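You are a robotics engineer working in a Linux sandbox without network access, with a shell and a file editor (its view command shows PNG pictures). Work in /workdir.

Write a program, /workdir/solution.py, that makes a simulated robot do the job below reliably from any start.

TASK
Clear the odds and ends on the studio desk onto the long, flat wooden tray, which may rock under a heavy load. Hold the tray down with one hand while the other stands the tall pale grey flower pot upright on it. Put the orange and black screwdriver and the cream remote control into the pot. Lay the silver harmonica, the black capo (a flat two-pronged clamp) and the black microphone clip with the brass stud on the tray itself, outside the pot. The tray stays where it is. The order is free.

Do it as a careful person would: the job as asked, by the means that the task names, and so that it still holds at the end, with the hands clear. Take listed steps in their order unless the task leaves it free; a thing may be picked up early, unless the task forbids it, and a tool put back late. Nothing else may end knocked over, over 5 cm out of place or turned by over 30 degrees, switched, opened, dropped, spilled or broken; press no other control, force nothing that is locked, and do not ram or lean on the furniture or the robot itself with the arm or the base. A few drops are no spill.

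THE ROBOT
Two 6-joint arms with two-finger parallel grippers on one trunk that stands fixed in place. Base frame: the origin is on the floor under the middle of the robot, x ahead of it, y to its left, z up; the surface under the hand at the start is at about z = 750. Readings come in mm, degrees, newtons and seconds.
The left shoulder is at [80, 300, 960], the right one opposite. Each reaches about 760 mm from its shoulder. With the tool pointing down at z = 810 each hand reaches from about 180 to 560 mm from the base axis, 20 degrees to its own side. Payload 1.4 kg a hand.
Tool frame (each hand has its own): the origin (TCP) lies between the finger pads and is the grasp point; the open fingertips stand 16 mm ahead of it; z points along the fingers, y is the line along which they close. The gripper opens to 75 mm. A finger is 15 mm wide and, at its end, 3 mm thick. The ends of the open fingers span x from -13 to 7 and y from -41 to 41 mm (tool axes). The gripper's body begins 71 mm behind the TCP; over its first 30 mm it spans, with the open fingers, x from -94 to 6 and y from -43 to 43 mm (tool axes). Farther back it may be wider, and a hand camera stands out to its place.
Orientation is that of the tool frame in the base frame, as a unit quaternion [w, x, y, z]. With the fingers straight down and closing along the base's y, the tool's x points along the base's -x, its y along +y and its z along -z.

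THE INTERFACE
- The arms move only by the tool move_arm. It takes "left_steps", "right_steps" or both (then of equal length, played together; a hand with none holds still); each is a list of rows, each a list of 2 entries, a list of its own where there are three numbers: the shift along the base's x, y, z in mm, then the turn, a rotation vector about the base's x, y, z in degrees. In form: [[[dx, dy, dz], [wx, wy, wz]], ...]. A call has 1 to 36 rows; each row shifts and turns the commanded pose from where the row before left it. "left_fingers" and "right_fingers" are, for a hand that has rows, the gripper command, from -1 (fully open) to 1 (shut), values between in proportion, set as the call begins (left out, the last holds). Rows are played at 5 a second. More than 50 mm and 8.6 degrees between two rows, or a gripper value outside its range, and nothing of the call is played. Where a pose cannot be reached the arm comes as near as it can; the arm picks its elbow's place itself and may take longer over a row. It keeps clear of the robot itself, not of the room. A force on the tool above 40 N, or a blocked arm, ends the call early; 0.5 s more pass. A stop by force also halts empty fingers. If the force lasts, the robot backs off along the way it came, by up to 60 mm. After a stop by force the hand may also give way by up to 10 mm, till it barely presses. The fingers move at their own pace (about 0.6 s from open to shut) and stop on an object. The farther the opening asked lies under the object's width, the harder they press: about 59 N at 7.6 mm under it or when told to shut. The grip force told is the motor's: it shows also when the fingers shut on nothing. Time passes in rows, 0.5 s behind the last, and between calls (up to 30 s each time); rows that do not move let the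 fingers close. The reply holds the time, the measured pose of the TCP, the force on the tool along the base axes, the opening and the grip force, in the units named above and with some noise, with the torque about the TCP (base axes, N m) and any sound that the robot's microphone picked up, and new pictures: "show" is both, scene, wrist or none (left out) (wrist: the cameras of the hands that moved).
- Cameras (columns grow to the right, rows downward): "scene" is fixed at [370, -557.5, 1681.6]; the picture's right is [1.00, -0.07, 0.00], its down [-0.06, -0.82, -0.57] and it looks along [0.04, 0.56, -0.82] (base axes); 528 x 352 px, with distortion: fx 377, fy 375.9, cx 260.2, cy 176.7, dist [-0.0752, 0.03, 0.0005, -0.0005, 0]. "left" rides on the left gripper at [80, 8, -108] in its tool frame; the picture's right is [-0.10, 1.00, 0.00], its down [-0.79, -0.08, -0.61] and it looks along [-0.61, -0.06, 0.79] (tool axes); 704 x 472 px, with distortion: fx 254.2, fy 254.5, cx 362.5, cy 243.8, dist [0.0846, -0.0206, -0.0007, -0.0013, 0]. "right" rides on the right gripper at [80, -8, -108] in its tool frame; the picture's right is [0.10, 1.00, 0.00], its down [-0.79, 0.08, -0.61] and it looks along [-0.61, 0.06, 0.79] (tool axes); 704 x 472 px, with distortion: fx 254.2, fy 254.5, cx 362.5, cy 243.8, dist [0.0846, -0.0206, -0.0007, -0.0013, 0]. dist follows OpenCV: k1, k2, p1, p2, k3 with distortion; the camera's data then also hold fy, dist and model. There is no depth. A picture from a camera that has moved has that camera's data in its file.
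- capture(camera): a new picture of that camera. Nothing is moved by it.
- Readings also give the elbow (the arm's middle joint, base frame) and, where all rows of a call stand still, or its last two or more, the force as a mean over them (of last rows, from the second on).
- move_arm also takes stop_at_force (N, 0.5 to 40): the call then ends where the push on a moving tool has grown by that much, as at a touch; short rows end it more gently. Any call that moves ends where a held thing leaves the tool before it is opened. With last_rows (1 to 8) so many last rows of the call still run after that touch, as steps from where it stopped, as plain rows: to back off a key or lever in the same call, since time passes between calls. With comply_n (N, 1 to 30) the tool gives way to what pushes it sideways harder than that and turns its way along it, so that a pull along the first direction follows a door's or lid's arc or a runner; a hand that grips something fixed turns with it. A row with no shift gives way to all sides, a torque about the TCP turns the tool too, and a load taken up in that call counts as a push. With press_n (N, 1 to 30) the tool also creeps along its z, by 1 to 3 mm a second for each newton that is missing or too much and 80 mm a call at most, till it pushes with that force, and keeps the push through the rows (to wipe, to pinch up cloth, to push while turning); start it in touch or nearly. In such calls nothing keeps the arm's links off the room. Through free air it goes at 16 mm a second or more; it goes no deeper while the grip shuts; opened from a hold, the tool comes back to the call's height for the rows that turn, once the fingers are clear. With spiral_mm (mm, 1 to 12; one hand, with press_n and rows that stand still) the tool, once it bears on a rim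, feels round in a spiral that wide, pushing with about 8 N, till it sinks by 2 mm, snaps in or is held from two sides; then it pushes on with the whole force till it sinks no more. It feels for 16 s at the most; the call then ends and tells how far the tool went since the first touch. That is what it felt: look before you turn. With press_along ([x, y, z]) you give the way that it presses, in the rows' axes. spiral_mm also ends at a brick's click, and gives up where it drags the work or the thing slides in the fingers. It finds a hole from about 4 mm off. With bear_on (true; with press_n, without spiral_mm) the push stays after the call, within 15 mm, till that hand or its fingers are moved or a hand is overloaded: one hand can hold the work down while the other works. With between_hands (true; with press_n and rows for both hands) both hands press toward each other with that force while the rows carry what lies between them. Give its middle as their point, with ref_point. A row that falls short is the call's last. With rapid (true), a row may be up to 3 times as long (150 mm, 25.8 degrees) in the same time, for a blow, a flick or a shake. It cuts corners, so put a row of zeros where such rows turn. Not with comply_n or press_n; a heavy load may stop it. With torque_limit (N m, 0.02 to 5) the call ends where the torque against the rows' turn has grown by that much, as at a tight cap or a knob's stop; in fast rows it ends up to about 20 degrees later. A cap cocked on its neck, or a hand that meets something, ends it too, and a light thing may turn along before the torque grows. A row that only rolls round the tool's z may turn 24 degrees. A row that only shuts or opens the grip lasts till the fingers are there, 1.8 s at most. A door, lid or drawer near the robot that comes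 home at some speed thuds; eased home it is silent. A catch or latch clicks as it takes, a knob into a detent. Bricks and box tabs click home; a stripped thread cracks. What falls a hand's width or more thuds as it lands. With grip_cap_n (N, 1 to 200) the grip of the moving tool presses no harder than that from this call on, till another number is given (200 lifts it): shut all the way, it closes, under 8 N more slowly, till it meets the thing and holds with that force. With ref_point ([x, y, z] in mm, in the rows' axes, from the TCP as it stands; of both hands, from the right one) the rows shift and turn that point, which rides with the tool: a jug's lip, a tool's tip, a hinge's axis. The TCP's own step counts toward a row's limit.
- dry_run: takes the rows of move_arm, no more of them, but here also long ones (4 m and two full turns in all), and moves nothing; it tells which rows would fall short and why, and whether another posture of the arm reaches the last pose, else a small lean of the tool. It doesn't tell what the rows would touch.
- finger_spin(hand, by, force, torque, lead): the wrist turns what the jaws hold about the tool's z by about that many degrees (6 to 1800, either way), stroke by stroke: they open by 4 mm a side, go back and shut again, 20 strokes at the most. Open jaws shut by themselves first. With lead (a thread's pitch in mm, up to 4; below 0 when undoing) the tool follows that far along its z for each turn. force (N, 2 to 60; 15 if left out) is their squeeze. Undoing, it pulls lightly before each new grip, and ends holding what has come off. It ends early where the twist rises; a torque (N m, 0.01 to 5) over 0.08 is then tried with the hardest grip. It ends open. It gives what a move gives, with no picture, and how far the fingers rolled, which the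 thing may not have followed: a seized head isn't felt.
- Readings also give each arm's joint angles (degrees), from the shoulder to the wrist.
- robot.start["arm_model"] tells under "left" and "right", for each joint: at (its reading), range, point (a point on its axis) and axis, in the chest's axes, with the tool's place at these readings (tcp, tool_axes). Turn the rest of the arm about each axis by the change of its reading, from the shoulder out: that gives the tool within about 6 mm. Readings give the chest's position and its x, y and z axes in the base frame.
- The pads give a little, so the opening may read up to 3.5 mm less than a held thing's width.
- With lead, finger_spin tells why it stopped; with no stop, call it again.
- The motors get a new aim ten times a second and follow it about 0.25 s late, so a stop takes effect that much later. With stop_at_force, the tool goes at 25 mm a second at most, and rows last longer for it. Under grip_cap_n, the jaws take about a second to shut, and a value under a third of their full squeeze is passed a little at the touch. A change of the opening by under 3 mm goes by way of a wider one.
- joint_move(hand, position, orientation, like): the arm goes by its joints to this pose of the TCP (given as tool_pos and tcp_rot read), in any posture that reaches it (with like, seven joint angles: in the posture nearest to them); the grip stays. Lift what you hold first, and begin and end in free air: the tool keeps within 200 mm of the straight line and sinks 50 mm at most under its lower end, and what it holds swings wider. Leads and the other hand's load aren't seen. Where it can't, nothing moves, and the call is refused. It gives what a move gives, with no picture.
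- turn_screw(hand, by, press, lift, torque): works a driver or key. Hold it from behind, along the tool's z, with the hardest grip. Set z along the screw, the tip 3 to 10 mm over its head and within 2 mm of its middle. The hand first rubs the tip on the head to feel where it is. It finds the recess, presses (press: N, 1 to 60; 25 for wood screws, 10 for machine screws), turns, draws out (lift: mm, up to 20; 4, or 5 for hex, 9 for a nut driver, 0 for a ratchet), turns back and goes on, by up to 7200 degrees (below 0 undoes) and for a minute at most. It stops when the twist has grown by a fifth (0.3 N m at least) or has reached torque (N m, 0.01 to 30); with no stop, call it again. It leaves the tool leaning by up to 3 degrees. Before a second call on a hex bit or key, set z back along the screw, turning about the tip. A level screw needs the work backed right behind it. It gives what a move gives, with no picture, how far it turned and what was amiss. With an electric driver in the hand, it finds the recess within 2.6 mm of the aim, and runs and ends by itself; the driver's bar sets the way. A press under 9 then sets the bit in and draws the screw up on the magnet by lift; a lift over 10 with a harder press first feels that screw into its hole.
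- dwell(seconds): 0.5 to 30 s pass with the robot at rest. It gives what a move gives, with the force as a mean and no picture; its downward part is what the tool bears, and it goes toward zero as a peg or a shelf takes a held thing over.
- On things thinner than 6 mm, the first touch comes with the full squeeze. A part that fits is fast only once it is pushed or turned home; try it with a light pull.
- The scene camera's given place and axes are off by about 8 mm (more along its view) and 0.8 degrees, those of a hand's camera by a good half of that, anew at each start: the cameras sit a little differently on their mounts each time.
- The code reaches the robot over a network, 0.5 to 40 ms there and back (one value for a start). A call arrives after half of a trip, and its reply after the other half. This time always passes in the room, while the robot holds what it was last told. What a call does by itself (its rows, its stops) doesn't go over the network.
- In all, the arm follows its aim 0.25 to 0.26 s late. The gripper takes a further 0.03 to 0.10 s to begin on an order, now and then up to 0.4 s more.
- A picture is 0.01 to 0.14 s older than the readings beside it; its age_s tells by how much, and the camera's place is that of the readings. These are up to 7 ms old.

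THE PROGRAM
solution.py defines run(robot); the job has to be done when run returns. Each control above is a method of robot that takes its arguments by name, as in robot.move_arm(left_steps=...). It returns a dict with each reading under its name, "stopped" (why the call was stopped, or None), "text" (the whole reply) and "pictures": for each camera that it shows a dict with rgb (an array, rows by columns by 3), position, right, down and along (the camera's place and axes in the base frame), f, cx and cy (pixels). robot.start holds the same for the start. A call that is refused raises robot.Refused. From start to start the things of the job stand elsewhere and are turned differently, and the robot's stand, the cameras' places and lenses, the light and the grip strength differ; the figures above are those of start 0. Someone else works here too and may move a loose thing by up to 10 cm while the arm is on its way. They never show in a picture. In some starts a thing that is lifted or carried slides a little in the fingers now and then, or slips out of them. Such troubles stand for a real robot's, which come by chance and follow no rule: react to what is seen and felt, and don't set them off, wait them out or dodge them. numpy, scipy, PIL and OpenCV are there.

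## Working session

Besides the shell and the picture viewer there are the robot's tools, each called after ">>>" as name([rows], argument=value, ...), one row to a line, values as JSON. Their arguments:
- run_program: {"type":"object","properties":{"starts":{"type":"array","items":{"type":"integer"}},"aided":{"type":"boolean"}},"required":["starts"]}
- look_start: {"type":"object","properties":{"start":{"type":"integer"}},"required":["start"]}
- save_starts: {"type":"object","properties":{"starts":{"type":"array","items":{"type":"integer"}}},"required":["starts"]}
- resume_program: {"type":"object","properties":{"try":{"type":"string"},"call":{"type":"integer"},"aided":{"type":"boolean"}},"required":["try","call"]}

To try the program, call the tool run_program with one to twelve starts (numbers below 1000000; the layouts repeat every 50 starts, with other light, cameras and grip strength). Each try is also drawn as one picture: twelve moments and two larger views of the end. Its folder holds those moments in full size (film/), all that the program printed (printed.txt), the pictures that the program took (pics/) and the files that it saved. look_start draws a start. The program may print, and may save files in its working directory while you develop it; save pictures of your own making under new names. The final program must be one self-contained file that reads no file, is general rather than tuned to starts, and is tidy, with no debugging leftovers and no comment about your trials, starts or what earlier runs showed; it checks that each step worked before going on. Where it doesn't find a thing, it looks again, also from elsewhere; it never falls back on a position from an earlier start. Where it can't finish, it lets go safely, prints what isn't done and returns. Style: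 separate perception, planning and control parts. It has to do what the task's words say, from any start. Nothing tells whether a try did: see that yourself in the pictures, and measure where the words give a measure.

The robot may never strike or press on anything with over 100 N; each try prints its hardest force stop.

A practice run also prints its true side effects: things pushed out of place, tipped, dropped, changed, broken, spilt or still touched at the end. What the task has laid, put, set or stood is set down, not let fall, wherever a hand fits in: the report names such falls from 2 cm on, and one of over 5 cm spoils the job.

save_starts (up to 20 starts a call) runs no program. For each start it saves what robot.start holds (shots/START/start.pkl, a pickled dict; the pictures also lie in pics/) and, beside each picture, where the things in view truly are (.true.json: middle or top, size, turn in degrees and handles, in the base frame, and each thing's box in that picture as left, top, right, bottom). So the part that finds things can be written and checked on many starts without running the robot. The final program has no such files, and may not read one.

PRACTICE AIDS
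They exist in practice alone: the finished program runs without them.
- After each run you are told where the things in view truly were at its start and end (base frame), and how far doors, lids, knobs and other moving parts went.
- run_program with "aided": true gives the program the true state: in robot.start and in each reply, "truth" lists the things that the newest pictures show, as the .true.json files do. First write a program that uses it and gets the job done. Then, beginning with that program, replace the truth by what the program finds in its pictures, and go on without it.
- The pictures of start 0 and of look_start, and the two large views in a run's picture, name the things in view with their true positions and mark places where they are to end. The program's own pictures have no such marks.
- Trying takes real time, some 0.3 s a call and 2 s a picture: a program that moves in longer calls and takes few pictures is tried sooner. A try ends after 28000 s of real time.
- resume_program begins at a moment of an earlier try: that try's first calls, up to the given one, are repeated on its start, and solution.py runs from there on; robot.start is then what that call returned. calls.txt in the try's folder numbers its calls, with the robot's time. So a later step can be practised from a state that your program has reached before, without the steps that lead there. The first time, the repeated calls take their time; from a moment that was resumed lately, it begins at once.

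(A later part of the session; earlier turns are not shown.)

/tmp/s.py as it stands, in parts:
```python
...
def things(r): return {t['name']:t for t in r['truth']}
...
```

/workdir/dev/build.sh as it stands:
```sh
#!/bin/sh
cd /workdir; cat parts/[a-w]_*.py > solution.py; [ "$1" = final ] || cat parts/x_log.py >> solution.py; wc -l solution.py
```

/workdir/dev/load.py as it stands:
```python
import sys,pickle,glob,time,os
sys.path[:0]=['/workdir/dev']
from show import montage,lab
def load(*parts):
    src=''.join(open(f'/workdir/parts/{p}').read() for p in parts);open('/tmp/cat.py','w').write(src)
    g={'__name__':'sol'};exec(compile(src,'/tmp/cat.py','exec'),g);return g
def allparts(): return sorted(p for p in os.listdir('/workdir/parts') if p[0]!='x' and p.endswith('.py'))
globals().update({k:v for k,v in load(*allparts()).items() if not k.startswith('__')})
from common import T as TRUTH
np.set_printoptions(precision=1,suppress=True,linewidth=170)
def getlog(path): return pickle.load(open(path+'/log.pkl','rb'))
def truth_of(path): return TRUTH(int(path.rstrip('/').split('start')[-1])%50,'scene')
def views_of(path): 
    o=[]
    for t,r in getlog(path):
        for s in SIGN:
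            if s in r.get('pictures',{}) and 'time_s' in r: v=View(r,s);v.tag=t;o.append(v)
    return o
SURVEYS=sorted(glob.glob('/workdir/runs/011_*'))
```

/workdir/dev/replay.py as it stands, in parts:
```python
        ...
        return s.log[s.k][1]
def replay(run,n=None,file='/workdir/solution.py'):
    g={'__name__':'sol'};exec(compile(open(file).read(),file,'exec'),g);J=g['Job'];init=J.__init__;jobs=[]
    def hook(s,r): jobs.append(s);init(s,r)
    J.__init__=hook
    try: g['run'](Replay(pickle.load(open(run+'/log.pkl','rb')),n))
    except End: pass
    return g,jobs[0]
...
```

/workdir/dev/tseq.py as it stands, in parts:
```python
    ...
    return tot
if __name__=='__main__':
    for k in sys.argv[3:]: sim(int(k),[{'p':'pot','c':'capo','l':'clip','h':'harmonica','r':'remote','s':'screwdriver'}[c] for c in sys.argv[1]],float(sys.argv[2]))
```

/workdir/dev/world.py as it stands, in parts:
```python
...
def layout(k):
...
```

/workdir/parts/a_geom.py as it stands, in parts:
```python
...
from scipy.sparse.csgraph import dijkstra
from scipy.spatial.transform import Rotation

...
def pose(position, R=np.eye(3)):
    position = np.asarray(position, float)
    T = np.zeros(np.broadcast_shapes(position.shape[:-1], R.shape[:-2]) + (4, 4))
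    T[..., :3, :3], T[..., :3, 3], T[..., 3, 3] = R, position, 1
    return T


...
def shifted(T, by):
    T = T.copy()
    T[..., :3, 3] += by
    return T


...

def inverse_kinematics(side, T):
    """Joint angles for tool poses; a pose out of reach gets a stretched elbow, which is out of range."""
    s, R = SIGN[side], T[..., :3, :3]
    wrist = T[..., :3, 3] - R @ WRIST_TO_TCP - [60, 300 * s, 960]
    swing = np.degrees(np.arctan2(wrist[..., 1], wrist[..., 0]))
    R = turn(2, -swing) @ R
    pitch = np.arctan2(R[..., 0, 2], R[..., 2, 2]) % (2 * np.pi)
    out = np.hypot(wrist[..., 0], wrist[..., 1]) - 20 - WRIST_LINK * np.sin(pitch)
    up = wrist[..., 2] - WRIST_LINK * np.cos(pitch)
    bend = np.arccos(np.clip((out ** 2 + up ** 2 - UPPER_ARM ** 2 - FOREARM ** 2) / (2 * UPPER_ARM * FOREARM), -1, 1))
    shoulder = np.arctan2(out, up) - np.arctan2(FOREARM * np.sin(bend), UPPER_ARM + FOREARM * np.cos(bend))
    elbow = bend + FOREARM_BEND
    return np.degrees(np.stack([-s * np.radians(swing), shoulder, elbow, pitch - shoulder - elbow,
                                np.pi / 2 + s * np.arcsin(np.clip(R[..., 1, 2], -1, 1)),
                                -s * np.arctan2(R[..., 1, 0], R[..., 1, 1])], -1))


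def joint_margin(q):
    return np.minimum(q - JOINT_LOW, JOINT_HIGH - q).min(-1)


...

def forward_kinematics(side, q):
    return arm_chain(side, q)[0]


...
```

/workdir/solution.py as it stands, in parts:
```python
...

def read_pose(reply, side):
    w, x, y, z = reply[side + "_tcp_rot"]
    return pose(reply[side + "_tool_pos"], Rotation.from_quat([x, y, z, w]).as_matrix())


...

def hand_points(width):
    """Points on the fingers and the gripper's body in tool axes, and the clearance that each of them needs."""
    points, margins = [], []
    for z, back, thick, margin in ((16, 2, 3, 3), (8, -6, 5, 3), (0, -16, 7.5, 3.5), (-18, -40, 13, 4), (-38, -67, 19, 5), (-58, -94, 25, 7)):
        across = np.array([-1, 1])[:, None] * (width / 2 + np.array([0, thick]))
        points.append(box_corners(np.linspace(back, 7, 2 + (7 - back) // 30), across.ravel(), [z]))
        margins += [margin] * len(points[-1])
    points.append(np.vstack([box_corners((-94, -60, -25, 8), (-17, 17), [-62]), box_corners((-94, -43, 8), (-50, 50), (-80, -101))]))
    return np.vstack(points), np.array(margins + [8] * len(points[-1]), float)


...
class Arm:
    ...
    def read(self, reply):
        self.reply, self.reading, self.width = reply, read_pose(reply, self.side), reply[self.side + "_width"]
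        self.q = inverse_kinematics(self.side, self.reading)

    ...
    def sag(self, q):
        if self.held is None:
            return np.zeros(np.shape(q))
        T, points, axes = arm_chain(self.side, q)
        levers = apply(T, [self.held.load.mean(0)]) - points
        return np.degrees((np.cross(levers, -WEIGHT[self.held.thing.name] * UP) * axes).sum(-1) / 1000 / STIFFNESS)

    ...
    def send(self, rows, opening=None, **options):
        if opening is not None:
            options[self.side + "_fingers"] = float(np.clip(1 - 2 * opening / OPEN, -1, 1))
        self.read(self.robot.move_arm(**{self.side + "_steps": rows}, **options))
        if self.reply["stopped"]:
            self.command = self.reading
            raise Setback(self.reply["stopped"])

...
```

```bash
cd /workdir; python3 - <<'E'
s=open('parts/a_geom.py').read()
s=s.replace('''    T = T.copy()
    T[..., :3, 3] += by
    return T
''','''    return pose(T[..., :3, 3] + by, T[..., :3, :3])
''')
open('parts/a_geom.py','w').write(s)
E
wc -l parts/*.py | tail -14; cat > dev/fake.py <<'E'
# kinematic stand-in with perception stubbed, only to catch errors and planning gaps before a try
import sys,pickle,numpy as np,builtins,time
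import world
def fake(k,quiet=False,moves=None):
    g={'__name__':'sol'};exec(compile(open('/workdir/solution.py').read(),'/workdir/solution.py','exec'),g)
    for n in('Desk','Thing','SHAPES'): setattr(world,n,g[n])
    D=world.layout(k);C=D.calibration;C.error=lambda s,q:np.zeros(6);start=world.getlog(world.SURVEYS[0])[0][1]
    C.mounts={s:g['View'](start,s).given_mount for s in g['SIGN']};truth=dict(D.things);jobs=[]
    if moves: moves(D,g);truth=dict(D.things)
    class Robot:
        replay=True;Refused=KeyError
        def __init__(s): s.start=start;s.T={h:g['read_pose'](start,h) for h in g['SIGN']};s.w={h:75 for h in s.T};s.t=0
        def move_arm(s,**a):
            r=dict(start)
            for h in s.T:
                arm=jobs[0].arms[h]
                for u,v in a.get(h+'_steps',[]):
                    assert np.linalg.norm(u)<=50 and np.linalg.norm(v)<=8.6,(u,v)
                    s.T[h]=g['nudged'](s.T[h],np.r_[u,v]);s.t+=.2
                q=g['inverse_kinematics'](h,s.T[h]);q=q+arm.sag(q);T=g['forward_kinematics'](h,q)
                if g['joint_margin'](q)<-5: print('LIMIT',k,h,q)
                if h+'_fingers' in a: s.w[h]=(1-a[h+'_fingers'])*37.5 or getattr(s,'expect',0)*(not getattr(s,'hold',0))
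                P=g['apply'](T,np.vstack([g['hand_points'](s.w[h])[0]]+([arm.held.load] if arm.held else [])))
                low=(P[:,2]-np.where(g['on_tray'](C.tray,P),758,750)).min();T[2,3]-=min(low,0)
                x,y,z,w=g['Rotation'].from_matrix(T[:3,:3]).as_quat();r[h+'_tcp_rot']=[w,x,y,z];r[h+'_tool_pos']=T[:3,3];r[h+'_width']=s.w[h]
            r['time_s']=s.t;return r
    R=Robot();J=g['Job'];init=J.__init__
    def hook(s,r): jobs.append(s);init(s,r)
    J.__init__=hook;g['Desk'].check=lambda s,n,v:True;g['Desk'].note_clutter=lambda s,v:None;J.sight=lambda s,a:True
    def find(s,n,*a): s.things[n]=truth[n];return True
    g['Desk'].find=find;g['Desk']=lambda v:D
    grip=g['Arm'].grip
    def gr(s,grasp): R.expect=grasp.width;grip(s,grasp);R.expect=0
    g['Arm'].grip=gr
    for t in D.things.values(): t.quality=.9
    lines=[]
    if quiet: g['print']=lambda *a:lines.append(' '.join(map(str,a)))
    t0=time.time();g['run'](R)
    if quiet: print(k,'%ds'%(time.time()-t0),' | '.join(l for l in lines if l.startswith(('Set','Not','All','LIM') if quiet>1 else('plan','Set','Not','All','LIM'))).replace('plan ',''),flush=True)
    return g,jobs[0]
if __name__=='__main__':
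    for k in sys.argv[2:]: fake(int(k),int(sys.argv[1]))
E
dev/build.sh; cd dev; python3 fake.py 0 5 2>&1 | cut -c1-110 | tail -90
```

```text
  118 parts/a_geom.py
  360 parts/b_view.py
  203 parts/c_things.py
   96 parts/d_desk.py
  326 parts/e_plan.py
  120 parts/f_control.py
  208 parts/g_task.py
   40 parts/x_ctrl0.py
   42 parts/x_exp1.py
   27 parts/x_exp2.py
   14 parts/x_exp3.py
   50 parts/x_log.py
 1604 total
1481 solution.py
  touch 0.4
  grip 28 of 28
    12 pick_up l t19 [383 271 815 y-90 l0 t0] e [ 2.9 -1.   4.4 -0.3 -0.7  0. ] w 28 b [0 0 0 0 0 0]
    13 deliver l t22 [455 179 816 y0 l0 t0] e [-0.6 -0.9 -2.6  0.4  0.4  0. ] w 28 b [0 0 0 0 0 0]
    14 set_on_tray l t23 [453 181 780 y0 l0 t0] e [-2.7  1.8 -5.6 -0.1  0.8 -0. ] w 28 b [0 0 0 0 0 0]
    15 set_on_tray l t24 [453 179 774 y0 l0 t0] e [-3.5 -0.1  7.7  0.5  0.6  0. ] w 28 b [0 0 0 0 0 0]
  touch 0.7
    16 set_on_tray l t25 [449 180 774 y0 l-1 t0] e [-3.2  0.8 -0.6  0.2  0.7 -0. ] w 28 b [0 0 0 0 0 0]
    18 set_on_tray l t28 [452 180 839 y0 l0 t0] e [ 2.2 -0.6  5.7 -0.2 -0.7 -0. ] w 50.0 b [0 0 0 0 0 0]
    19 lies_on_tray l t28 [478 204 866 y15 l0 t-2] e [ 0.1  0.7 -2.5 -0.2  0.5  0.5] w 75.0 b [0 0 0 0 0 0]
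plan clip left 2.2 w55 o75 skew0 [500 248 767 y90 l12 t0] 0.6s
    20 approach l t31 [500 251 829 y90 l12 t0] e [ 0.7  2.5  2.7  0.2 -0.5  0.5] w 75.0 b [0 0 0 0 0 0]
    21 pick_up l t33 [496 246 773 y89 l11 t0] e [-3.7 -2.2 -5.9 -0.2  0.8 -0.5] w 75.0 b [0 0 0 0 0 0]
    22 pick_up l t34 [496 251 767 y90 l12 t0] e [-3.1  2.8  7.5  0.3  0.6  0.5] w 75.0 b [0 0 0 0 0 0]
  touch 0.5
  grip 55 of 55
    24 pick_up l t37 [499 251 818 y90 l12 t0] e [ 2.6 -0.2  6.  -0.1 -0.7 -0. ] w 55 b [0 0 0 0 0 0]
    25 deliver l t39 [455 107 814 y74 l12 t0] e [-2.  -0.1 -5.4  0.5  0.4 -0.5] w 55 b [0 0 0 0 0 0]
    26 set_on_tray l t40 [455 110 781 y75 l11 t0] e [-2.3  2.  -5.9  0.   0.7  0.5] w 55 b [0 0 0 0 0 0]
    27 set_on_tray l t41 [454 108 775 y74 l12 t0] e [-3.7  0.7  7.7  0.6  0.6 -0.5] w 55 b [0 0 0 0 0 0]
  touch 0.7
    28 set_on_tray l t42 [451 110 775 y74 l12 t1] e [-3.   1.4  0.1  0.3  0.7 -0. ] w 55 b [0 0 0 0 0 0]
    30 set_on_tray l t45 [453 109 842 y74 l12 t0] e [ 2.1 -1.   6.  -0.3 -0.7  0. ] w 75.0 b [0 0 0 0 0 0]
    31 lies_on_tray l t46 [454 156 890 y90 l1 t0] e [-1.8  1.4  2.5 -0.2  0.1  0.5] w 75.0 b [0 0 0 0 0 0]
plan capo right 1.2 w9 o30 skew0 [555 -61 770 y79 l6 t-16] 0.7s
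    32 park l t49 [309 330 900 y0 l5 t0] e [-0.5  0.3  0.8 -0.2 -0.5 -0.1] w 75.0 b [0 0 0 0 0 0]
    33 approach r t52 [555 -63 827 y79 l5 t-15] e [ 0.1 -1.6 -3.9 -0.1  0.5  0.1] w 50.0 b [0 0 0 0 0 0]
    34 pick_up r t54 [552 -62 775 y79 l5 t-15] e [-3.1 -0.2 -7.1 -0.5  0.5 -0.1] w 30.0 b [0 0 0 0 0 0]
    35 pick_up r t55 [553 -64 770 y79 l5 t-15] e [-1.9 -2.8  6.8 -0.2  0.7  0.1] w 30.0 b [0 0 0 0 0 0]
  touch -0.2
  grip 9 of 9
    37 pick_up r t58 [555 -63 820 y79 l6 t-15] e [ 1.7  1.4  7.2  0.5 -0.6  0. ] w 9 b [0 0 0 0 0 0]
    38 deliver r t60 [441 17 827 y78 l6 t-16] e [-0.6  1.2  3.4  0.2 -0.5 -0.1] w 9 b [0 0 0 0 0 0]
    39 set_on_tray r t61 [441 13 784 y79 l5 t-15] e [-1.2 -3.  -6.8 -0.4  0.7  0.1] w 9 b [0 0 0 0 0 0]
    40 set_on_tray r t62 [439 14 779 y79 l5 t-15] e [-3.1 -1.4  7.7 -0.6  0.3 -0.1] w 9 b [0 0 0 0 0 0]
  touch 0.7
    41 set_on_tray r t63 [437 12 775 y79 l4 t-15] e [-1.9 -2.5 -3.7 -0.6  0.4 -0. ] w 9 b [0 0 0 0 0 0]
    43 set_on_tray r t65 [438 13 845 y79 l5 t-15] e [ 1.5  1.5  6.7  0.5 -0.5 -0. ] w 30.0 b [0 0 0 0 0 0]
    44 park r t68 [297 -250 900 y9 l4 t0] e [-2.7 -0.5  0.9  0.3  0.1 -0.4] w 30.0 b [0 0 0 0 0 0]
    45 lies_on_tray l t71 [502 86 899 y69 l-17 t-18] e [ 1.2 -2.9 -1.9 -0.3  0.1 -0.1] w 75.0 b [0 0 0 0 0 0]
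plan pot right 1.9 w9 o52 skew0 [596 -105 915 y20 l42 t0] 0.3s
    46 park l t74 [307 331 901 y0 l4 t0] e [-3.   1.6  1.   0.3  0.1 -0. ] w 75.0 b [0 0 0 0 0 0]
    47 hold_tray l t76 [504 140 830 y15 l0 t0] e [-1.1 -0.9 -3.2  0.4  0.4  0. ] w 0 b [0 0 0 0 0 0]
    48 hold_tray l t77 [503 143 779 y14 l0 t0] e [-2.3  1.9 -6.3 -0.1  0.8 -0. ] w 0 b [0 0 0 0 0 0]
    49 hold_tray l t78 [502 141 774 y15 l0 t0] e [-3.2 -0.3  7.   0.5  0.6  0. ] w 0 b [0 0 0 0 0 0]
  touch 0.0
    51 approach r t82 [596 -103 971 y19 l41 t0] e [-0.1  1.7 -3.7 -0.2  0.4 -0.1] w 52.0 b [0 0 0 0 0 0]
    52 pick_up r t83 [595 -107 907 y20 l41 t0] e [-0.6 -1.9 -7.8 -0.2  0.7  0.1] w 52.0 b [0 0 0 0 0 0]
  grip 9 of 9
    54 pick_up r t87 [590 -108 954 y19 l40 t0] e [-5.7 -1.   2.   0.1  1.2 -0.4] w 9 b [  0   0   0 -14   0  -
    55 deliver r t91 [425 -61 967 y31 l41 t0] e [-2.5 -0.3 -0.5  0.   0.1 -0.4] w 9 b [  0   0   0 -14   0  -2
    56 set_on_tray r t92 [427 -63 926 y31 l40 t0] e [-1.3 -2.2 -8.7 -0.5  1.  -0. ] w 9 b [  0   0   0 -14   0
    57 set_on_tray r t93 [425 -61 924 y31 l40 t0] e [-2.8 -0.4  8.1 -0.5  0.9 -0.3] w 9 b [  0   0   0 -14   0
  touch 1.1
    58 set_on_tray r t94 [425 -63 926 y31 l41 t0] e [-0.1 -1.2  2.4 -0.1 -0.6  0. ] w 9 b [0 0 0 0 0 0]
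    60 set_on_tray r t97 [425 -62 992 y31 l42 t0] e [ 0.3  0.2  6.4  0.4 -0.6  0. ] w 45.0 b [0 0 0 0 0 0]
    61 release_tray l t99 [504 140 840 y15 l0 t0] e [ 1.7 -0.5  6.4 -0.2 -0.7 -0. ] w 0 b [0 0 0 0 0 0]
    62 release_tray l t99 [503 140 857 y15 l0 t0] e [-0.7  0.2 -3.1  0.1  0.4  0. ] w 0 b [0 0 0 0 0 0]
    63 park l t102 [309 330 900 y0 l5 t0] e [-0.5  0.3  0.8 -0.2 -0.5 -0.1] w 0 b [0 0 0 0 0 0]
    64 lies_on_tray r t103 [434 -153 1024 y47 l13 t-16] e [ 1.7 -1.9 -1.9 -0.5  0.3 -0.1] w 75.0 b [0 0 0 0 0 
plan remote right 3.1 w34 o60 skew0 [373 -353 765 y96 l-11 t0] 6.9s
    65 approach r t106 [370 -355 821 y96 l-12 t0] e [-3.  -2.1 -4.  -0.3  0.8  0. ] w 60.0 b [0 0 0 0 0 0]
    66 pick_up r t107 [369 -351 772 y95 l-11 t0] e [-3.8  1.6 -4.5  0.2  0.7 -0. ] w 60.0 b [0 0 0 0 0 0]
    67 pick_up r t108 [369 -355 765 y96 l-12 t0] e [-4.  -2.2  7.4 -0.3  0.8  0. ] w 60.0 b [0 0 0 0 0 0]
  touch 0.4
  grip 34 of 34
    69 pick_up r t111 [372 -354 814 y96 l-11 t0] e [ 3.1  1.   3.9  0.3 -0.7 -0. ] w 34 b [0 0 0 0 0 0]
    70 deliver r t116 [476 -130 1068 y-41 l61 t-1] e [ 0.6  1.9 -2.  -0.3  0.1  0. ] w 34 b [0 0 0 0 0 0]
    71 lower_into_pot r t118 [467 -134 1030 y-43 l61 t-1] e [-1.1  0.6  2.9  0.2 -0.7  0. ] w 34 b [0 0 0 0 0 
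    72 lower_into_pot r t119 [462 -136 979 y-45 l61 t-2] e [-0.5  1.  -5.4 -0.5  0.2  0.1] w 34 b [0 0 0 0 0 0
    73 lower_into_pot r t120 [455 -139 936 y-48 l61 t-2] e [-0.9  0.6 -5.2 -0.5  0.2  0.1] w 34 b [0 0 0 0 0 0
    74 lower_into_pot r t120 [455 -139 938 y-48 l62 t-2] e [ 0.6 -0.2  1.7 -0.1 -0.3 -0. ] w 34 b [0 0 0 0 0 0
    76 lower_into_pot r t123 [455 -139 1004 y-48 l62 t-1] e [-0.  -0.   5.8  0.5 -0.6 -0. ] w 50.0 b [0 0 0 0 
plan screwdriver left 2.7 w32 o58 skew0 [579 171 770 y90 l0 t-8] 3.2s
    77 park r t126 [299 -250 900 y10 l5 t0] e [-0.4 -0.4  0.7  0.3 -0.4  0.1] w 50.0 b [0 0 0 0 0 0]
    78 approach l t129 [578 170 826 y90 l0 t-7] e [-0.7 -1.1 -3.7  0.3  0.4  0.1] w 58.0 b [0 0 0 0 0 0]
    79 pick_up l t130 [576 173 775 y89 l0 t-7] e [-2.7  1.7 -7.  -0.1  0.8 -0.1] w 58.0 b [0 0 0 0 0 0]
    80 pick_up l t132 [575 170 769 y90 l0 t-7] e [-3.3 -0.7  6.7  0.4  0.7  0.1] w 58.0 b [0 0 0 0 0 0]
  touch -0.3
  grip 32 of 32
    82 pick_up l t134 [578 171 820 y89 l0 t-8] e [ 2.2  0.4  6.9  0.2 -0.7 -0. ] w 32 b [0 0 0 0 0 0]
    84 deliver l t142 [454 -140 1145 y-97 l83 t1] e [-0.3 -2.9 -2.2 -0.1 -0.2 -0.5] w 32 b [0 0 0 0 0 0]
    85 lower_into_pot l t143 [456 -131 1110 y-96 l83 t1] e [-0.4  2.4  3.8 -0.3 -0.6 -0.1] w 32 b [0 0 0 0 0 0
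    86 lower_into_pot l t145 [459 -127 1043 y-96 l82 t0] e [ 1.4  1.3 -7.6  0.3  0.4 -0.1] w 32 b [0 0 0 0 0 0
    87 lower_into_pot l t146 [460 -124 1001 y-96 l82 t0] e [ 0.8  1.7 -7.5  0.3  0.4 -0.1] w 32 b [0 0 0 0 0 0
    88 lower_into_pot l t147 [461 -120 960 y-96 l82 t0] e [ 0.2  2.  -7.4  0.3  0.4 -0.1] w 32 b [0 0 0 0 0 0]
    89 lower_into_pot l t147 [462 -120 966 y-96 l83 t1] e [ 0.5 -0.7  6.2 -0.5 -0.8 -0.2] w 32 b [0 0 0 0 0 0]
    91 lower_into_pot l t150 [462 -120 1034 y-96 l83 t1] e [-0.1  0.1  7.7 -0.4 -0.6 -0. ] w 48.0 b [0 0 0 0 0
    92 park l t154 [307 331 901 y0 l4 t0] e [-3.   1.2  1.   0.2  0.1  0.5] w 48.0 b [0 0 0 0 0 0]
All is done.
```

```bash
cd /workdir && ls && wc -l parts/*.py && cat parts/a_geom.py parts/b_view.py
```

```text
dev
parts
pics
runs
shots
solution.py
start0
  118 parts/a_geom.py
  360 parts/b_view.py
  203 parts/c_things.py
   96 parts/d_desk.py
  326 parts/e_plan.py
  120 parts/f_control.py
  208 parts/g_task.py
   40 parts/x_ctrl0.py
   42 parts/x_exp1.py
   27 parts/x_exp2.py
   14 parts/x_exp3.py
   50 parts/x_log.py
 1604 total
import cv2
import numpy as np
from scipy.ndimage import gaussian_filter1d
from scipy.sparse.csgraph import dijkstra
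from scipy.spatial.transform import Rotation

# =============================================================================
# Geometry: poses are 4 x 4 matrices in the base frame, in mm and degrees
# =============================================================================

DESK = 750.0
SIGN = {"left": 1, "right": -1}
OTHER = {"left": "right", "right": "left"}
JOINT_LOW = np.array([-140.0, -80, 30, -84, 8, -114])
JOINT_HIGH = np.array([165.0, 110, 168, 84, 172, 114])
UPPER_ARM, FOREARM, FOREARM_BEND = 264.0, np.hypot(60, 245), np.arctan2(60, 245)
WRIST_LINK, WRIST_TO_TCP = 74.0, np.array([44.0, 0, 166.2])
UP = np.array([0.0, 0, 1])


def turn(axis, degrees):
    """Rotation matrices about the x (0), y (1) or z (2) axis."""
    a = np.radians(np.asarray(degrees, float))
    i, j = (axis + 1) % 3, (axis + 2) % 3
    R = np.zeros(a.shape + (3, 3))
    R[..., axis, axis] = 1
    R[..., i, i] = R[..., j, j] = np.cos(a)
    R[..., j, i], R[..., i, j] = np.sin(a), -np.sin(a)
    return R


def from_rotvec(degrees):
    degrees = np.array(degrees, float)
    return Rotation.from_rotvec(degrees.reshape(-1, 3), degrees=True).as_matrix().reshape(degrees.shape + (3,))


def to_rotvec(R):
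    return Rotation.from_matrix(R.reshape(-1, 3, 3)).as_rotvec(degrees=True).reshape(R.shape[:-1])


def pose(position, R=np.eye(3)):
    position = np.asarray(position, float)
    T = np.zeros(np.broadcast_shapes(position.shape[:-1], R.shape[:-2]) + (4, 4))
    T[..., :3, :3], T[..., :3, 3], T[..., 3, 3] = R, position, 1
    return T


def apply(T, points):
    return np.asarray(points, float) @ np.swapaxes(T[..., :3, :3], -1, -2) + T[..., None, :3, 3]


def shifted(T, by):
    return pose(T[..., :3, 3] + by, T[..., :3, :3])


def nudged(T, twist):
    """The pose shifted by twist[:3] and turned about its own origin by twist[3:]."""
    return pose(T[..., :3, 3] + twist[..., :3], from_rotvec(twist[..., 3:]) @ T[..., :3, :3])


def twist_between(A, B):
    return np.concatenate([B[..., :3, 3] - A[..., :3, 3], to_rotvec(B[..., :3, :3] @ np.swapaxes(A[..., :3, :3], -1, -2))], -1)


def tool_axes(yaw, lean=0.0, tilt=0.0):
    """Fingers down, leant about their closing line, tilted across it and turned about the vertical."""
    return turn(2, yaw) @ turn(0, tilt) @ turn(1, -np.asarray(lean, float)) @ np.diag([-1.0, 1, -1])


def inverse_kinematics(side, T):
    """Joint angles for tool poses; a pose out of reach gets a stretched elbow, which is out of range."""
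    s, R = SIGN[side], T[..., :3, :3]
    wrist = T[..., :3, 3] - R @ WRIST_TO_TCP - [60, 300 * s, 960]
    swing = np.degrees(np.arctan2(wrist[..., 1], wrist[..., 0]))
    R = turn(2, -swing) @ R
    pitch = np.arctan2(R[..., 0, 2], R[..., 2, 2]) % (2 * np.pi)
    out = np.hypot(wrist[..., 0], wrist[..., 1]) - 20 - WRIST_LINK * np.sin(pitch)
    up = wrist[..., 2] - WRIST_LINK * np.cos(pitch)
    bend = np.arccos(np.clip((out ** 2 + up ** 2 - UPPER_ARM ** 2 - FOREARM ** 2) / (2 * UPPER_ARM * FOREARM), -1, 1))
    shoulder = np.arctan2(out, up) - np.arctan2(FOREARM * np.sin(bend), UPPER_ARM + FOREARM * np.cos(bend))
    elbow = bend + FOREARM_BEND
    return np.degrees(np.stack([-s * np.radians(swing), shoulder, elbow, pitch - shoulder - elbow,
                                np.pi / 2 + s * np.arcsin(np.clip(R[..., 1, 2], -1, 1)),
                                -s * np.arctan2(R[..., 1, 0], R[..., 1, 1])], -1))


def joint_margin(q):
    return np.minimum(q - JOINT_LOW, JOINT_HIGH - q).min(-1)


def arm_chain(side, q):
    """The tool's pose, and a point and the direction of each joint's axis."""
    s, q = SIGN[side], np.asarray(q, float)
    base = turn(2, -s * q[..., 0])
    upper = base @ turn(1, q[..., 1])
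    fore = upper @ turn(1, q[..., 2])
    link = fore @ turn(1, q[..., 3])
    hand = link @ turn(0, s * (90 - q[..., 4]))
    tool = hand @ turn(2, -s * q[..., 5])
    foot = np.broadcast_to([60.0, 300 * s, 960], q.shape[:-1] + (3,))
    shoulder = foot + base[..., 0] * 20
    elbow = shoulder + upper[..., 2] * UPPER_ARM
    flex = elbow + fore @ [-60.0, 0, 245]
    wrist = flex + link[..., 2] * WRIST_LINK
    points = np.stack([foot, shoulder, elbow, flex, wrist, wrist], -2)
    axes = np.stack([-s * base[..., 2], base[..., 1], base[..., 1], base[..., 1], -s * link[..., 0], -s * tool[..., 2]], -2)
    return pose(wrist + tool @ WRIST_TO_TCP, tool), points, axes


def forward_kinematics(side, q):
    return arm_chain(side, q)[0]


def straight_line(A, B, step=10.0):
    """Poses from A to B, both included, at most step mm and half as many degrees apart."""
    twist = twist_between(A, B)
    n = int(max(np.linalg.norm(twist[:3]), 2 * np.linalg.norm(twist[3:])) / step) + 1
    return nudged(A, np.linspace(0, 1, n + 1)[:, None] * twist)


def box_corners(x, y, z):
    return np.array([[a, b, c] for a in x for b in y for c in z], float)


def finger_corners(width, sign):
    """Corners of one finger, a wedge, in tool axes."""
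    sections = [((-13, 7), 3, 16), ((-40, 7), 13, -20), ((-94, 7), 25, -58)]
    return np.vstack([box_corners(x, (sign * width / 2, sign * (width / 2 + thick)), [z]) for x, thick, z in sections])


def arm_spheres(side, q):
    """Centres and radii of spheres that cover the arm from the elbow to the gripper's body and camera."""
    T, points, axes = arm_chain(side, q)
    elbow, flex, wrist = points[..., 2, :], points[..., 3, :], points[..., 4, :]
    motor = SIGN[side] * axes[..., 4, :]
    links = [elbow + f * (flex - elbow) for f in (0, 0.3, 0.55, 0.8, 1)] + [wrist, wrist + 45 * motor, wrist + 80 * motor]
    links.append(flex + 0.45 * (wrist - flex) + 50 * motor)
    hand = apply(T, [[-44, 0, -115], [-44, 0, -145], [-44, 0, -180], [5, 0, -112], [30, 0, -114], [55, 0, -114], [82, 0, -113]])
    radii = np.array([55, 58, 52, 46, 46, 38, 44, 44, 40, 36, 36, 36, 12, 12, 13, 22], float)
    return np.concatenate([np.stack(links, -2), hand], -2), radii


def read_pose(reply, side):
    w, x, y, z = reply[side + "_tcp_rot"]
    return pose(reply[side + "_tool_pos"], Rotation.from_quat([x, y, z, w]).as_matrix())


# =============================================================================
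# Perception: pictures, and the calibration of the hands on the tray's edges
# =============================================================================

TRAY_HALF = np.array([75.6, 220.0])
BOARD, LIP, LIP_WIDTH = DESK + 8, DESK + 14.5, 22.0
DESK_THICKNESS = 23.0
TRAY_TINT = 0.3


def flat_pose(place, z=DESK):
    """The pose of (x, y, yaw) on a level surface."""
    place = np.asarray(place, float)
    return pose(np.concatenate([place[..., :2], np.full(place.shape[:-1] + (1,), z)], -1), turn(2, place[..., 2]))


def grid(xs, ys, z=0.0):
    x, y = np.meshgrid(xs, ys, indexing="ij")
    return np.stack([x, y, np.full(x.shape, z)], -1)


def bell(x, width):
    return np.exp(-0.5 * (x / width) ** 2)


class View:
    """One picture of a hand camera.

    tint is log(blue / red) above that of the desk's wood and light is log(brightness) above the
    wood's; shadows hardly change the tint. error is the twist from the hand's reading to its true pose.
    """

    def __init__(self, reply, side):
        self.side, self.lens = side, reply["pictures"][side]
        self.reading, self.width = read_pose(reply, side), reply[side + "_width"]
        self.q = inverse_kinematics(side, self.reading)
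        axes = np.array([self.lens["right"], self.lens["down"], self.lens["along"]]).T
        self.given_mount = np.linalg.inv(self.reading) @ pose(self.lens["position"], Rotation.from_matrix(axes).as_matrix())
        self.mount, self.error, self.own_error = self.given_mount, np.zeros(6), np.zeros(6)
        colour = np.log(cv2.GaussianBlur(self.lens["rgb"].astype(np.float32), (0, 0), 0.8) + 6)
        self.tint, self.light = colour[..., 2] - colour[..., 0], colour[..., 1].copy()
        self.other_arm = OTHER[side], read_pose(reply, OTHER[side])
        self.edges = None
        self.mask_robot()

    def camera(self, error=None):
        return nudged(self.reading, self.error if error is None else error) @ self.mount

    def project(self, points, camera=None):
        """Pixels of points; those behind or far beside the camera land outside the picture."""
        camera, lens = self.camera() if camera is None else camera, self.lens
        local = (points - camera[..., None, :3, 3]) @ camera[..., :3, :3]
        depth = np.maximum(local[..., 2], np.hypot(local[..., 0], local[..., 1]) / 2.2 + 1e-6)
        x, y = local[..., 0] / depth, local[..., 1] / depth
        k1, k2, p1, p2 = lens["dist"][:4]
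        r = x * x + y * y
        radial = 1 + k1 * r + k2 * r * r
        return np.stack([lens["cx"] + lens["f"] * (x * radial + 2 * p1 * x * y + p2 * (r + 2 * x * x)),
                         lens["cy"] + lens["fy"] * (y * radial + 2 * p2 * x * y + p1 * (r + 2 * y * y))], -1)

    @staticmethod
    def sample(image, pixels):
        pixels = np.atleast_2d(pixels).astype(np.float32)
        flat = pixels.reshape(-1, pixels.shape[-2], 2)
        return cv2.remap(image, flat, None, cv2.INTER_LINEAR).reshape(pixels.shape[:-1])

    def mask_robot(self):
        """usable is 0 where the hand's own gripper or the other arm is in the way."""
        self.usable = np.ones(self.tint.shape, np.float32)
        w = self.width / 2
        parts = [np.array([[9, s * (w - 2), 19], [9, s * (w + 5), 19], [-16, s * (w - 2), 16], [-60, s * (w - 3), -20], [10, s * (w + 18), -25],
                           [10, s * (w + 29), -60], [10, s * (w - 3), -60], [-94, s * (w - 3), -60], [10, s * (w + 25), -76]]) for s in (-1, 1)]
        parts.append(box_corners((14, -90), (-52, 52), (-62, -130)))
        for part in parts:
            cv2.fillConvexPoly(self.usable, cv2.convexHull(self.project(part, self.mount).astype(np.int32)), 0)
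        self.usable[:4] = 0
        side, T = self.other_arm
        centres, radii = arm_spheres(side, inverse_kinematics(side, T))
        centres = np.vstack([centres, apply(T, [[-5, 0, -10], [-40, 0, -65]])])
        camera = self.camera()
        for centre, radius in zip(centres, np.r_[radii, 45, 75] + 12):
            if (centre - camera[:3, 3]) @ camera[:3, 2] > 0.3 * np.linalg.norm(centre - camera[:3, 3]):
                cv2.fillConvexPoly(self.usable, cv2.convexHull(self.project(centre + radius * BALL).astype(np.int32)), 0)


BALL = box_corners((-1, 0, 1), (-1, 0, 1), (-1, 0, 1))
BALL = BALL / np.maximum(np.linalg.norm(BALL, axis=1, keepdims=True), 1)


def fingertip_apex(brightness, guess):
    """The pixel of a fingertip's point against a bright ground, or None."""
    x, y = np.round(guess).astype(int)
    patch = brightness[y - 22:y + 26, x - 30:x + 31].astype(float)
    ground, finger = np.median(patch[:6]), np.percentile(patch, 5)
    if finger > 0.65 * ground:
        return None
    cover = np.clip((0.8 * ground - patch) / (0.8 * ground - 1.1 * finger), 0, 1)
    _, labels, stats, _ = cv2.connectedComponentsWithStats((cover > 0.5).astype(np.uint8))
    cover = cover * cv2.dilate((labels == 1 + np.argmax(stats[1:, 4])).astype(np.uint8), np.ones((5, 5), np.uint8))
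    widths = cover.sum(1)
    k = int(np.argmax(widths > 2.5))
    if not 2 <= k <= 38 or widths[k + 2] > 10 or not 8 < widths[k + 8] < 17:
        return None
    row = k - (widths[k] - 2.5) / (widths[k] - widths[k - 1])
    return np.array([x - 30 + (cover[k:k + 2] @ np.arange(61)).sum() / cover[k:k + 2].sum(), y - 22 + row])


def camera_mount(views):
    """Where the camera truly sits on the hand, from where its pictures show the open fingertips."""
    first = views[0]
    images = [v.lens["rgb"][..., 0] for v in views if abs(v.width - first.width) < 1]
    images += [np.maximum(a, b) for i, a in enumerate(images) for b in images[:i]]
    tips, seen = [], []
    for sign in (-1, 1):
        tip = np.array([[5, sign * (first.width / 2 + 2.4), 16.5]])
        found = [fingertip_apex(image, first.project(tip, first.given_mount)[0]) for image in images]
        found = [pixel for pixel in found if pixel is not None]
        if found:
            tips.append(tip[0])
            seen.append(np.median(found, 0))
    shift = np.zeros(3)
    for _ in range(3 if tips else 0):
        trials = shifted(np.stack([first.given_mount] * 4), shift + np.vstack([np.zeros(3), np.eye(3)]))
        misses = (first.project(np.array(tips), trials) - seen).reshape(4, -1)
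        J = (misses[1:] - misses[0]).T
        shift -= np.linalg.solve(J.T @ J + 0.03 * np.eye(3), J.T @ misses[0] + 0.03 * shift)
    return shifted(first.given_mount, shift)


def error_basis(side, q):
    """How unknown offsets of the arm's joints, its stand and its tool move the tool, each by its usual size: 6 x 15."""
    T, points, axes = arm_chain(side, q)
    tcp, R = T[..., None, :3, 3], T[..., :3, :3]
    unit, none = np.broadcast_to(np.eye(3), R.shape), np.zeros(R.shape)
    shifts = [np.radians(np.cross(axes, tcp - points)), np.radians(np.cross(unit, tcp - points[..., :1, :])), unit, none]
    turns = [axes, unit, none, np.swapaxes(R, -1, -2)]
    sizes = np.array([0.7, 0.7, 1, 2.5, 2.5, 2.5] + [0.6] * 3 + [12] * 3 + [0.6] * 3)
    return np.swapaxes(np.concatenate([np.concatenate(shifts, -2), np.concatenate(turns, -2)], -1), -1, -2) * sizes


class Calibration:
    """Estimates the tray's place, the desk's front edge and both arms' errors from all pictures so far."""

    OFFSETS = 15
    SCENE_SPREAD = np.array([100.0, 100, 20, 100])
    VIEW_SPREAD = np.array([1.4, 1.4, 1.4, 0.22, 0.22, 0.22])

    def __init__(self, views):
        self.views, self.lip_side = list(views), -1
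        self.offsets = {side: np.zeros(self.OFFSETS) for side in SIGN}
        self.mounts, self.wood_tint, places = {}, {}, []
        for side in SIGN:
            own = [v for v in views if v.side == side]
            self.mounts[side] = camera_mount(own)
            self.wood_tint[side] = np.median([np.percentile(self.desk_samples(v, v.tint), 15) for v in own])
            for view in own:
                self.prepare(view)
            places.append(self.first_fix(own))
        self.scene = np.append(np.mean(places, 0), 0.0)
        self.scene[3] = self.scene[0] - TRAY_HALF[0] - 27
        for side, place in zip(SIGN, places):
            for view in views:
                if view.side == side:
                    true_pose = flat_pose(self.tray) @ np.linalg.inv(flat_pose(place)) @ nudged(view.reading, view.error)
                    view.error = twist_between(view.reading, true_pose)
        self.refine(self.views, (16, 12, 8), with_desk=False)
        self.find_lip()
        self.find_desk_edge()
        self.refine(self.views, (8, 5, 3, 3))

    @property
    def tray(self):
        return self.scene[:3]

    @staticmethod
    def desk_samples(view, image):
        pixels = view.project(grid(np.arange(350, 640, 8.0), np.arange(-500, 400, 8.0), DESK))
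        return view.sample(image, pixels)[view.sample(view.usable, pixels) > 0.9]

    def prepare(self, view):
        view.mount, view.error = self.mounts[view.side], self.error(view.side, view.q)
        view.mask_robot()
        view.tint -= self.wood_tint[view.side]
        tint, light = self.desk_samples(view, view.tint), self.desk_samples(view, view.light)
        wood = (tint > -0.1) & (tint < TRAY_TINT + 0.05)
        view.light -= np.median((light - tint)[wood]) if wood.sum() > 30 else np.percentile(view.light, 75)

    def first_fix(self, views):
        """Fits the tray's patch in one arm's pictures with a common error, from no knowledge of its place."""
        inside = grid(np.array([-65, -35, 0, 35, 65]), np.linspace(-210, 210, 15), BOARD - DESK).reshape(-1, 3)
        around = np.vstack([grid([-87, 87], np.linspace(-220, 220, 22)).reshape(-1, 3), grid(np.linspace(-70, 70, 8), [-232, 232]).reshape(-1, 3)])
        maps = []
        for view in views:
            lit = (view.light > -0.7) * view.usable
            tray, desk = bell(view.tint - TRAY_TINT, 0.08) * lit, bell(view.tint, 0.1) * lit
            maps.append([cv2.GaussianBlur(m.astype(np.float32), (0, 0), 2.5) for m in (tray - 0.4 * view.usable, desk - tray)])
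        random, scale = np.random.default_rng(0), np.array([50, 50, 5, 5, 2.5, 2.5])
        mean, cov = np.array([450.0, -10, 0, 0, 0, 0]), np.diag(scale ** 2)
        for _ in range(22):
            trials = random.multivariate_normal(mean, cov, 400)
            errors, T = np.c_[np.zeros((400, 2)), trials[:, 3:], np.zeros(400)], flat_pose(trials[:, :3])
            score = -0.3 * ((trials[:, 3:] / scale[3:]) ** 2).sum(1)
            for view, (tray, edge) in zip(views, maps):
                camera = view.camera(errors)
                score += view.sample(tray, view.project(apply(T, inside), camera)).sum(1)
                score += view.sample(edge, view.project(apply(T, around), camera)).sum(1)
            best = trials[np.argsort(-score)[:40]]
            mean, cov = best.mean(0), 0.35 * cov + 0.8 * np.cov(best.T)
        for view in views:
            view.error = np.r_[0, 0, mean[3:], 0]
        return mean[:3]

    def outline(self, scene, eye):
        """Points on the tray's and the desk's edges as seen from eye, and the direction across each edge."""
        T = flat_pose(scene[:3], 0.0)
        local_eye = (eye - T[:3, 3]) @ T[:3, :3]
        long, short = np.arange(-210, 211, 7.0), np.arange(-45, 71, 5.0) * -self.lip_side
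        points, inward = [], []
        for sign in (-1, 1):
            top = LIP if sign == self.lip_side else BOARD
            height = top if sign * local_eye[0] < TRAY_HALF[0] else top - 3.5
            points += [grid([sign * TRAY_HALF[0]], long, height)[0], grid(short, [sign * TRAY_HALF[1]], BOARD)[:, 0]]
            inward += [np.tile([-sign, 0, 0], (len(long), 1)), np.tile([0, -sign, 0], (len(short), 1))]
        points, inward = apply(T, np.vstack(points)), np.vstack(inward) @ T[:3, :3].T
        front = grid([scene[3]], np.arange(-500, 501, 10.0), DESK if eye[0] > scene[3] else DESK - DESK_THICKNESS)[0]
        is_desk = np.r_[np.zeros(len(points), bool), np.ones(len(front), bool)]
        return np.vstack([points, front]), np.vstack([inward, np.tile([-1, 0, 0], (len(front), 1))]), is_desk

    def measure(self, view, reach, with_desk):
        """Looks for the edges within reach pixels; keeps what they tell as normal equations."""
        eye = view.camera()[:3, 3]
        points, across, is_desk = self.outline(self.scene, eye)
        pixels = view.project(points)
        along = view.project(points + np.cross(across, UP)) - pixels
        along /= np.linalg.norm(along, axis=1, keepdims=True) + 1e-9
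        normal = along[:, ::-1] * [-1, 1]
        normal *= np.sign(((view.project(points + across) - pixels) * normal).sum(1))[:, None]
        steps = np.arange(-reach - 4, reach + 4.1, 0.5)
        line = pixels[:, None] + steps[:, None] * normal[:, None]
        profile = np.mean([view.sample(view.tint, line + k * along[:, None]) for k in (-2, 0, 2)], 0)
        before, after = np.roll(profile, 7, 1), np.roll(profile, -7, 1)
        plausible = (before < 0.2) & (after > 0.17) & ((after < 0.42) | is_desk[:, None]) & (abs(steps) <= reach)
        slope = gaussian_filter1d(profile, 2.0, axis=1, order=1) * 2
        rows = np.arange(len(points))
        k = np.clip(np.argmax(slope * plausible, 1), 1, len(steps) - 2)
        a, b, c = slope[rows, k - 1], slope[rows, k], slope[rows, k + 1]
        found = pixels + normal * (steps[k] + 0.25 * np.clip((a - c) / np.minimum(a - 2 * b + c, -1e-9), -2, 2))[:, None]
        good = plausible[rows, k] & (b > 0.025) & (b >= np.maximum(a, c)) & (view.sample(view.usable, found) > 0.9)
        good &= ~is_desk | (with_desk and abs(eye[0] - self.scene[3]) > 8)
        state = np.r_[view.error, self.scene]

        def misses(x):
            return ((view.project(self.outline(x[6:], eye)[0][good], view.camera(x[:6])) - found[good]) * normal[good]).sum(1)

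        miss = misses(state)
        J = np.array([misses(state + 0.01 * d) - miss for d in np.eye(10)]).T * 100
        weight = 1 / (1 + (5 * miss / reach) ** 2) / (4 * max(0.4, reach / 8) ** 2)
        view.edges = J.T @ (weight[:, None] * J), J.T @ (weight * (J @ state - miss))

    def solve(self):
        k, n = self.OFFSETS, len(self.views)
        size = 4 + 2 * k + 6 * n
        A, b, maps = np.eye(size), np.zeros(size), []
        known = np.r_[np.zeros(6), self.scene]
        for i, view in enumerate(self.views):
            M, first = np.zeros((10, size)), 4 + k * (view.side == "right")
            M[6:, :4] = np.diag(self.SCENE_SPREAD)
            M[:6, first:first + k] = error_basis(view.side, view.q)
            M[:6, 4 + 2 * k + 6 * i:][:, :6] = np.diag(self.VIEW_SPREAD)
            H, g = view.edges
            A += M.T @ H @ M
            b += M.T @ (g - H @ known)
            maps.append(M)
        for M in maps[:2]:  # the readings of the first two pictures tie down the frame's x and y
            A += M[:2].T @ M[:2]
        x = np.linalg.solve(A, b)
        self.scene = self.scene + self.SCENE_SPREAD * x[:4]
        self.offsets = {"left": x[4:4 + k], "right": x[4 + k:4 + 2 * k]}
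        for view, M, own in zip(self.views, maps, x[4 + 2 * k:].reshape(n, 6)):
            view.error, view.own_error = M[:6] @ x, own * self.VIEW_SPREAD

    def refine(self, views, reaches, with_desk=True):
        for reach in reaches:
            for view in views:
                self.measure(view, reach, with_desk)
            self.solve()

    def row_means(self, points_for, image_of):
        """The mean of an image's values along each row of a grid of points, over all views."""
        total = count = 0
        for view in self.views:
            pixels = view.project(points_for(view))
            usable = view.sample(view.usable, pixels)
            total, count = total + usable * view.sample(image_of(view), pixels), count + usable
        return total.sum(1) / (count.sum(1) + 1e-6)

    def find_lip(self):
        """The foot of the tray's lip shows as a dark line."""
        darkness = []
        for sign in (-1, 1):
            band = grid(sign * (TRAY_HALF[0] - np.arange(10.0, 36)), np.arange(-190, 191, 5.0), BOARD - DESK + 3)
            light = self.row_means(lambda v: apply(flat_pose(self.tray), band), lambda v: v.light)
            darkness.append(np.median(light) - light.min())
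        self.lip_side = -1 if darkness[0] > darkness[1] else 1

    def find_desk_edge(self):
        """The desk begins where the wood does; a camera in front of it sees its face as well."""
        xs = self.tray[0] - TRAY_HALF[0] + np.arange(-130.0, 0)
        band = grid(xs, self.tray[1] + np.arange(-400, 401, 10.0), DESK)
        wood = self.row_means(lambda v: band - DESK_THICKNESS * UP * (band[..., :1] > v.camera()[0, 3]),
                              lambda v: (v.tint < 0.2).astype(np.float32))
        self.scene[3] = xs[np.argmin(np.cumsum(wood - 0.5))]

    def add(self, view):
        self.prepare(view)
        self.views.append(view)
        self.refine([view], (14, 9, 5, 3))

    def error(self, side, q):
        """The twist from the reading to the true pose, with what pictures from near postures showed besides."""
        near = [v for v in self.views if v.side == side]
        weights = bell(np.linalg.norm(np.array([v.q for v in near]) - q[..., None, :], axis=-1), 18)
        besides = weights @ np.array([v.own_error for v in near]) / (weights.sum(-1, keepdims=True) + 0.2)
        return error_basis(side, q) @ self.offsets[side] + besides

    def joints(self, side, T):
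        """The joint readings at which the tool truly has these poses."""
        q = inverse_kinematics(side, T)
        for _ in range(2):
            q = inverse_kinematics(side, nudged(T, -self.error(side, q)))
        return q
```

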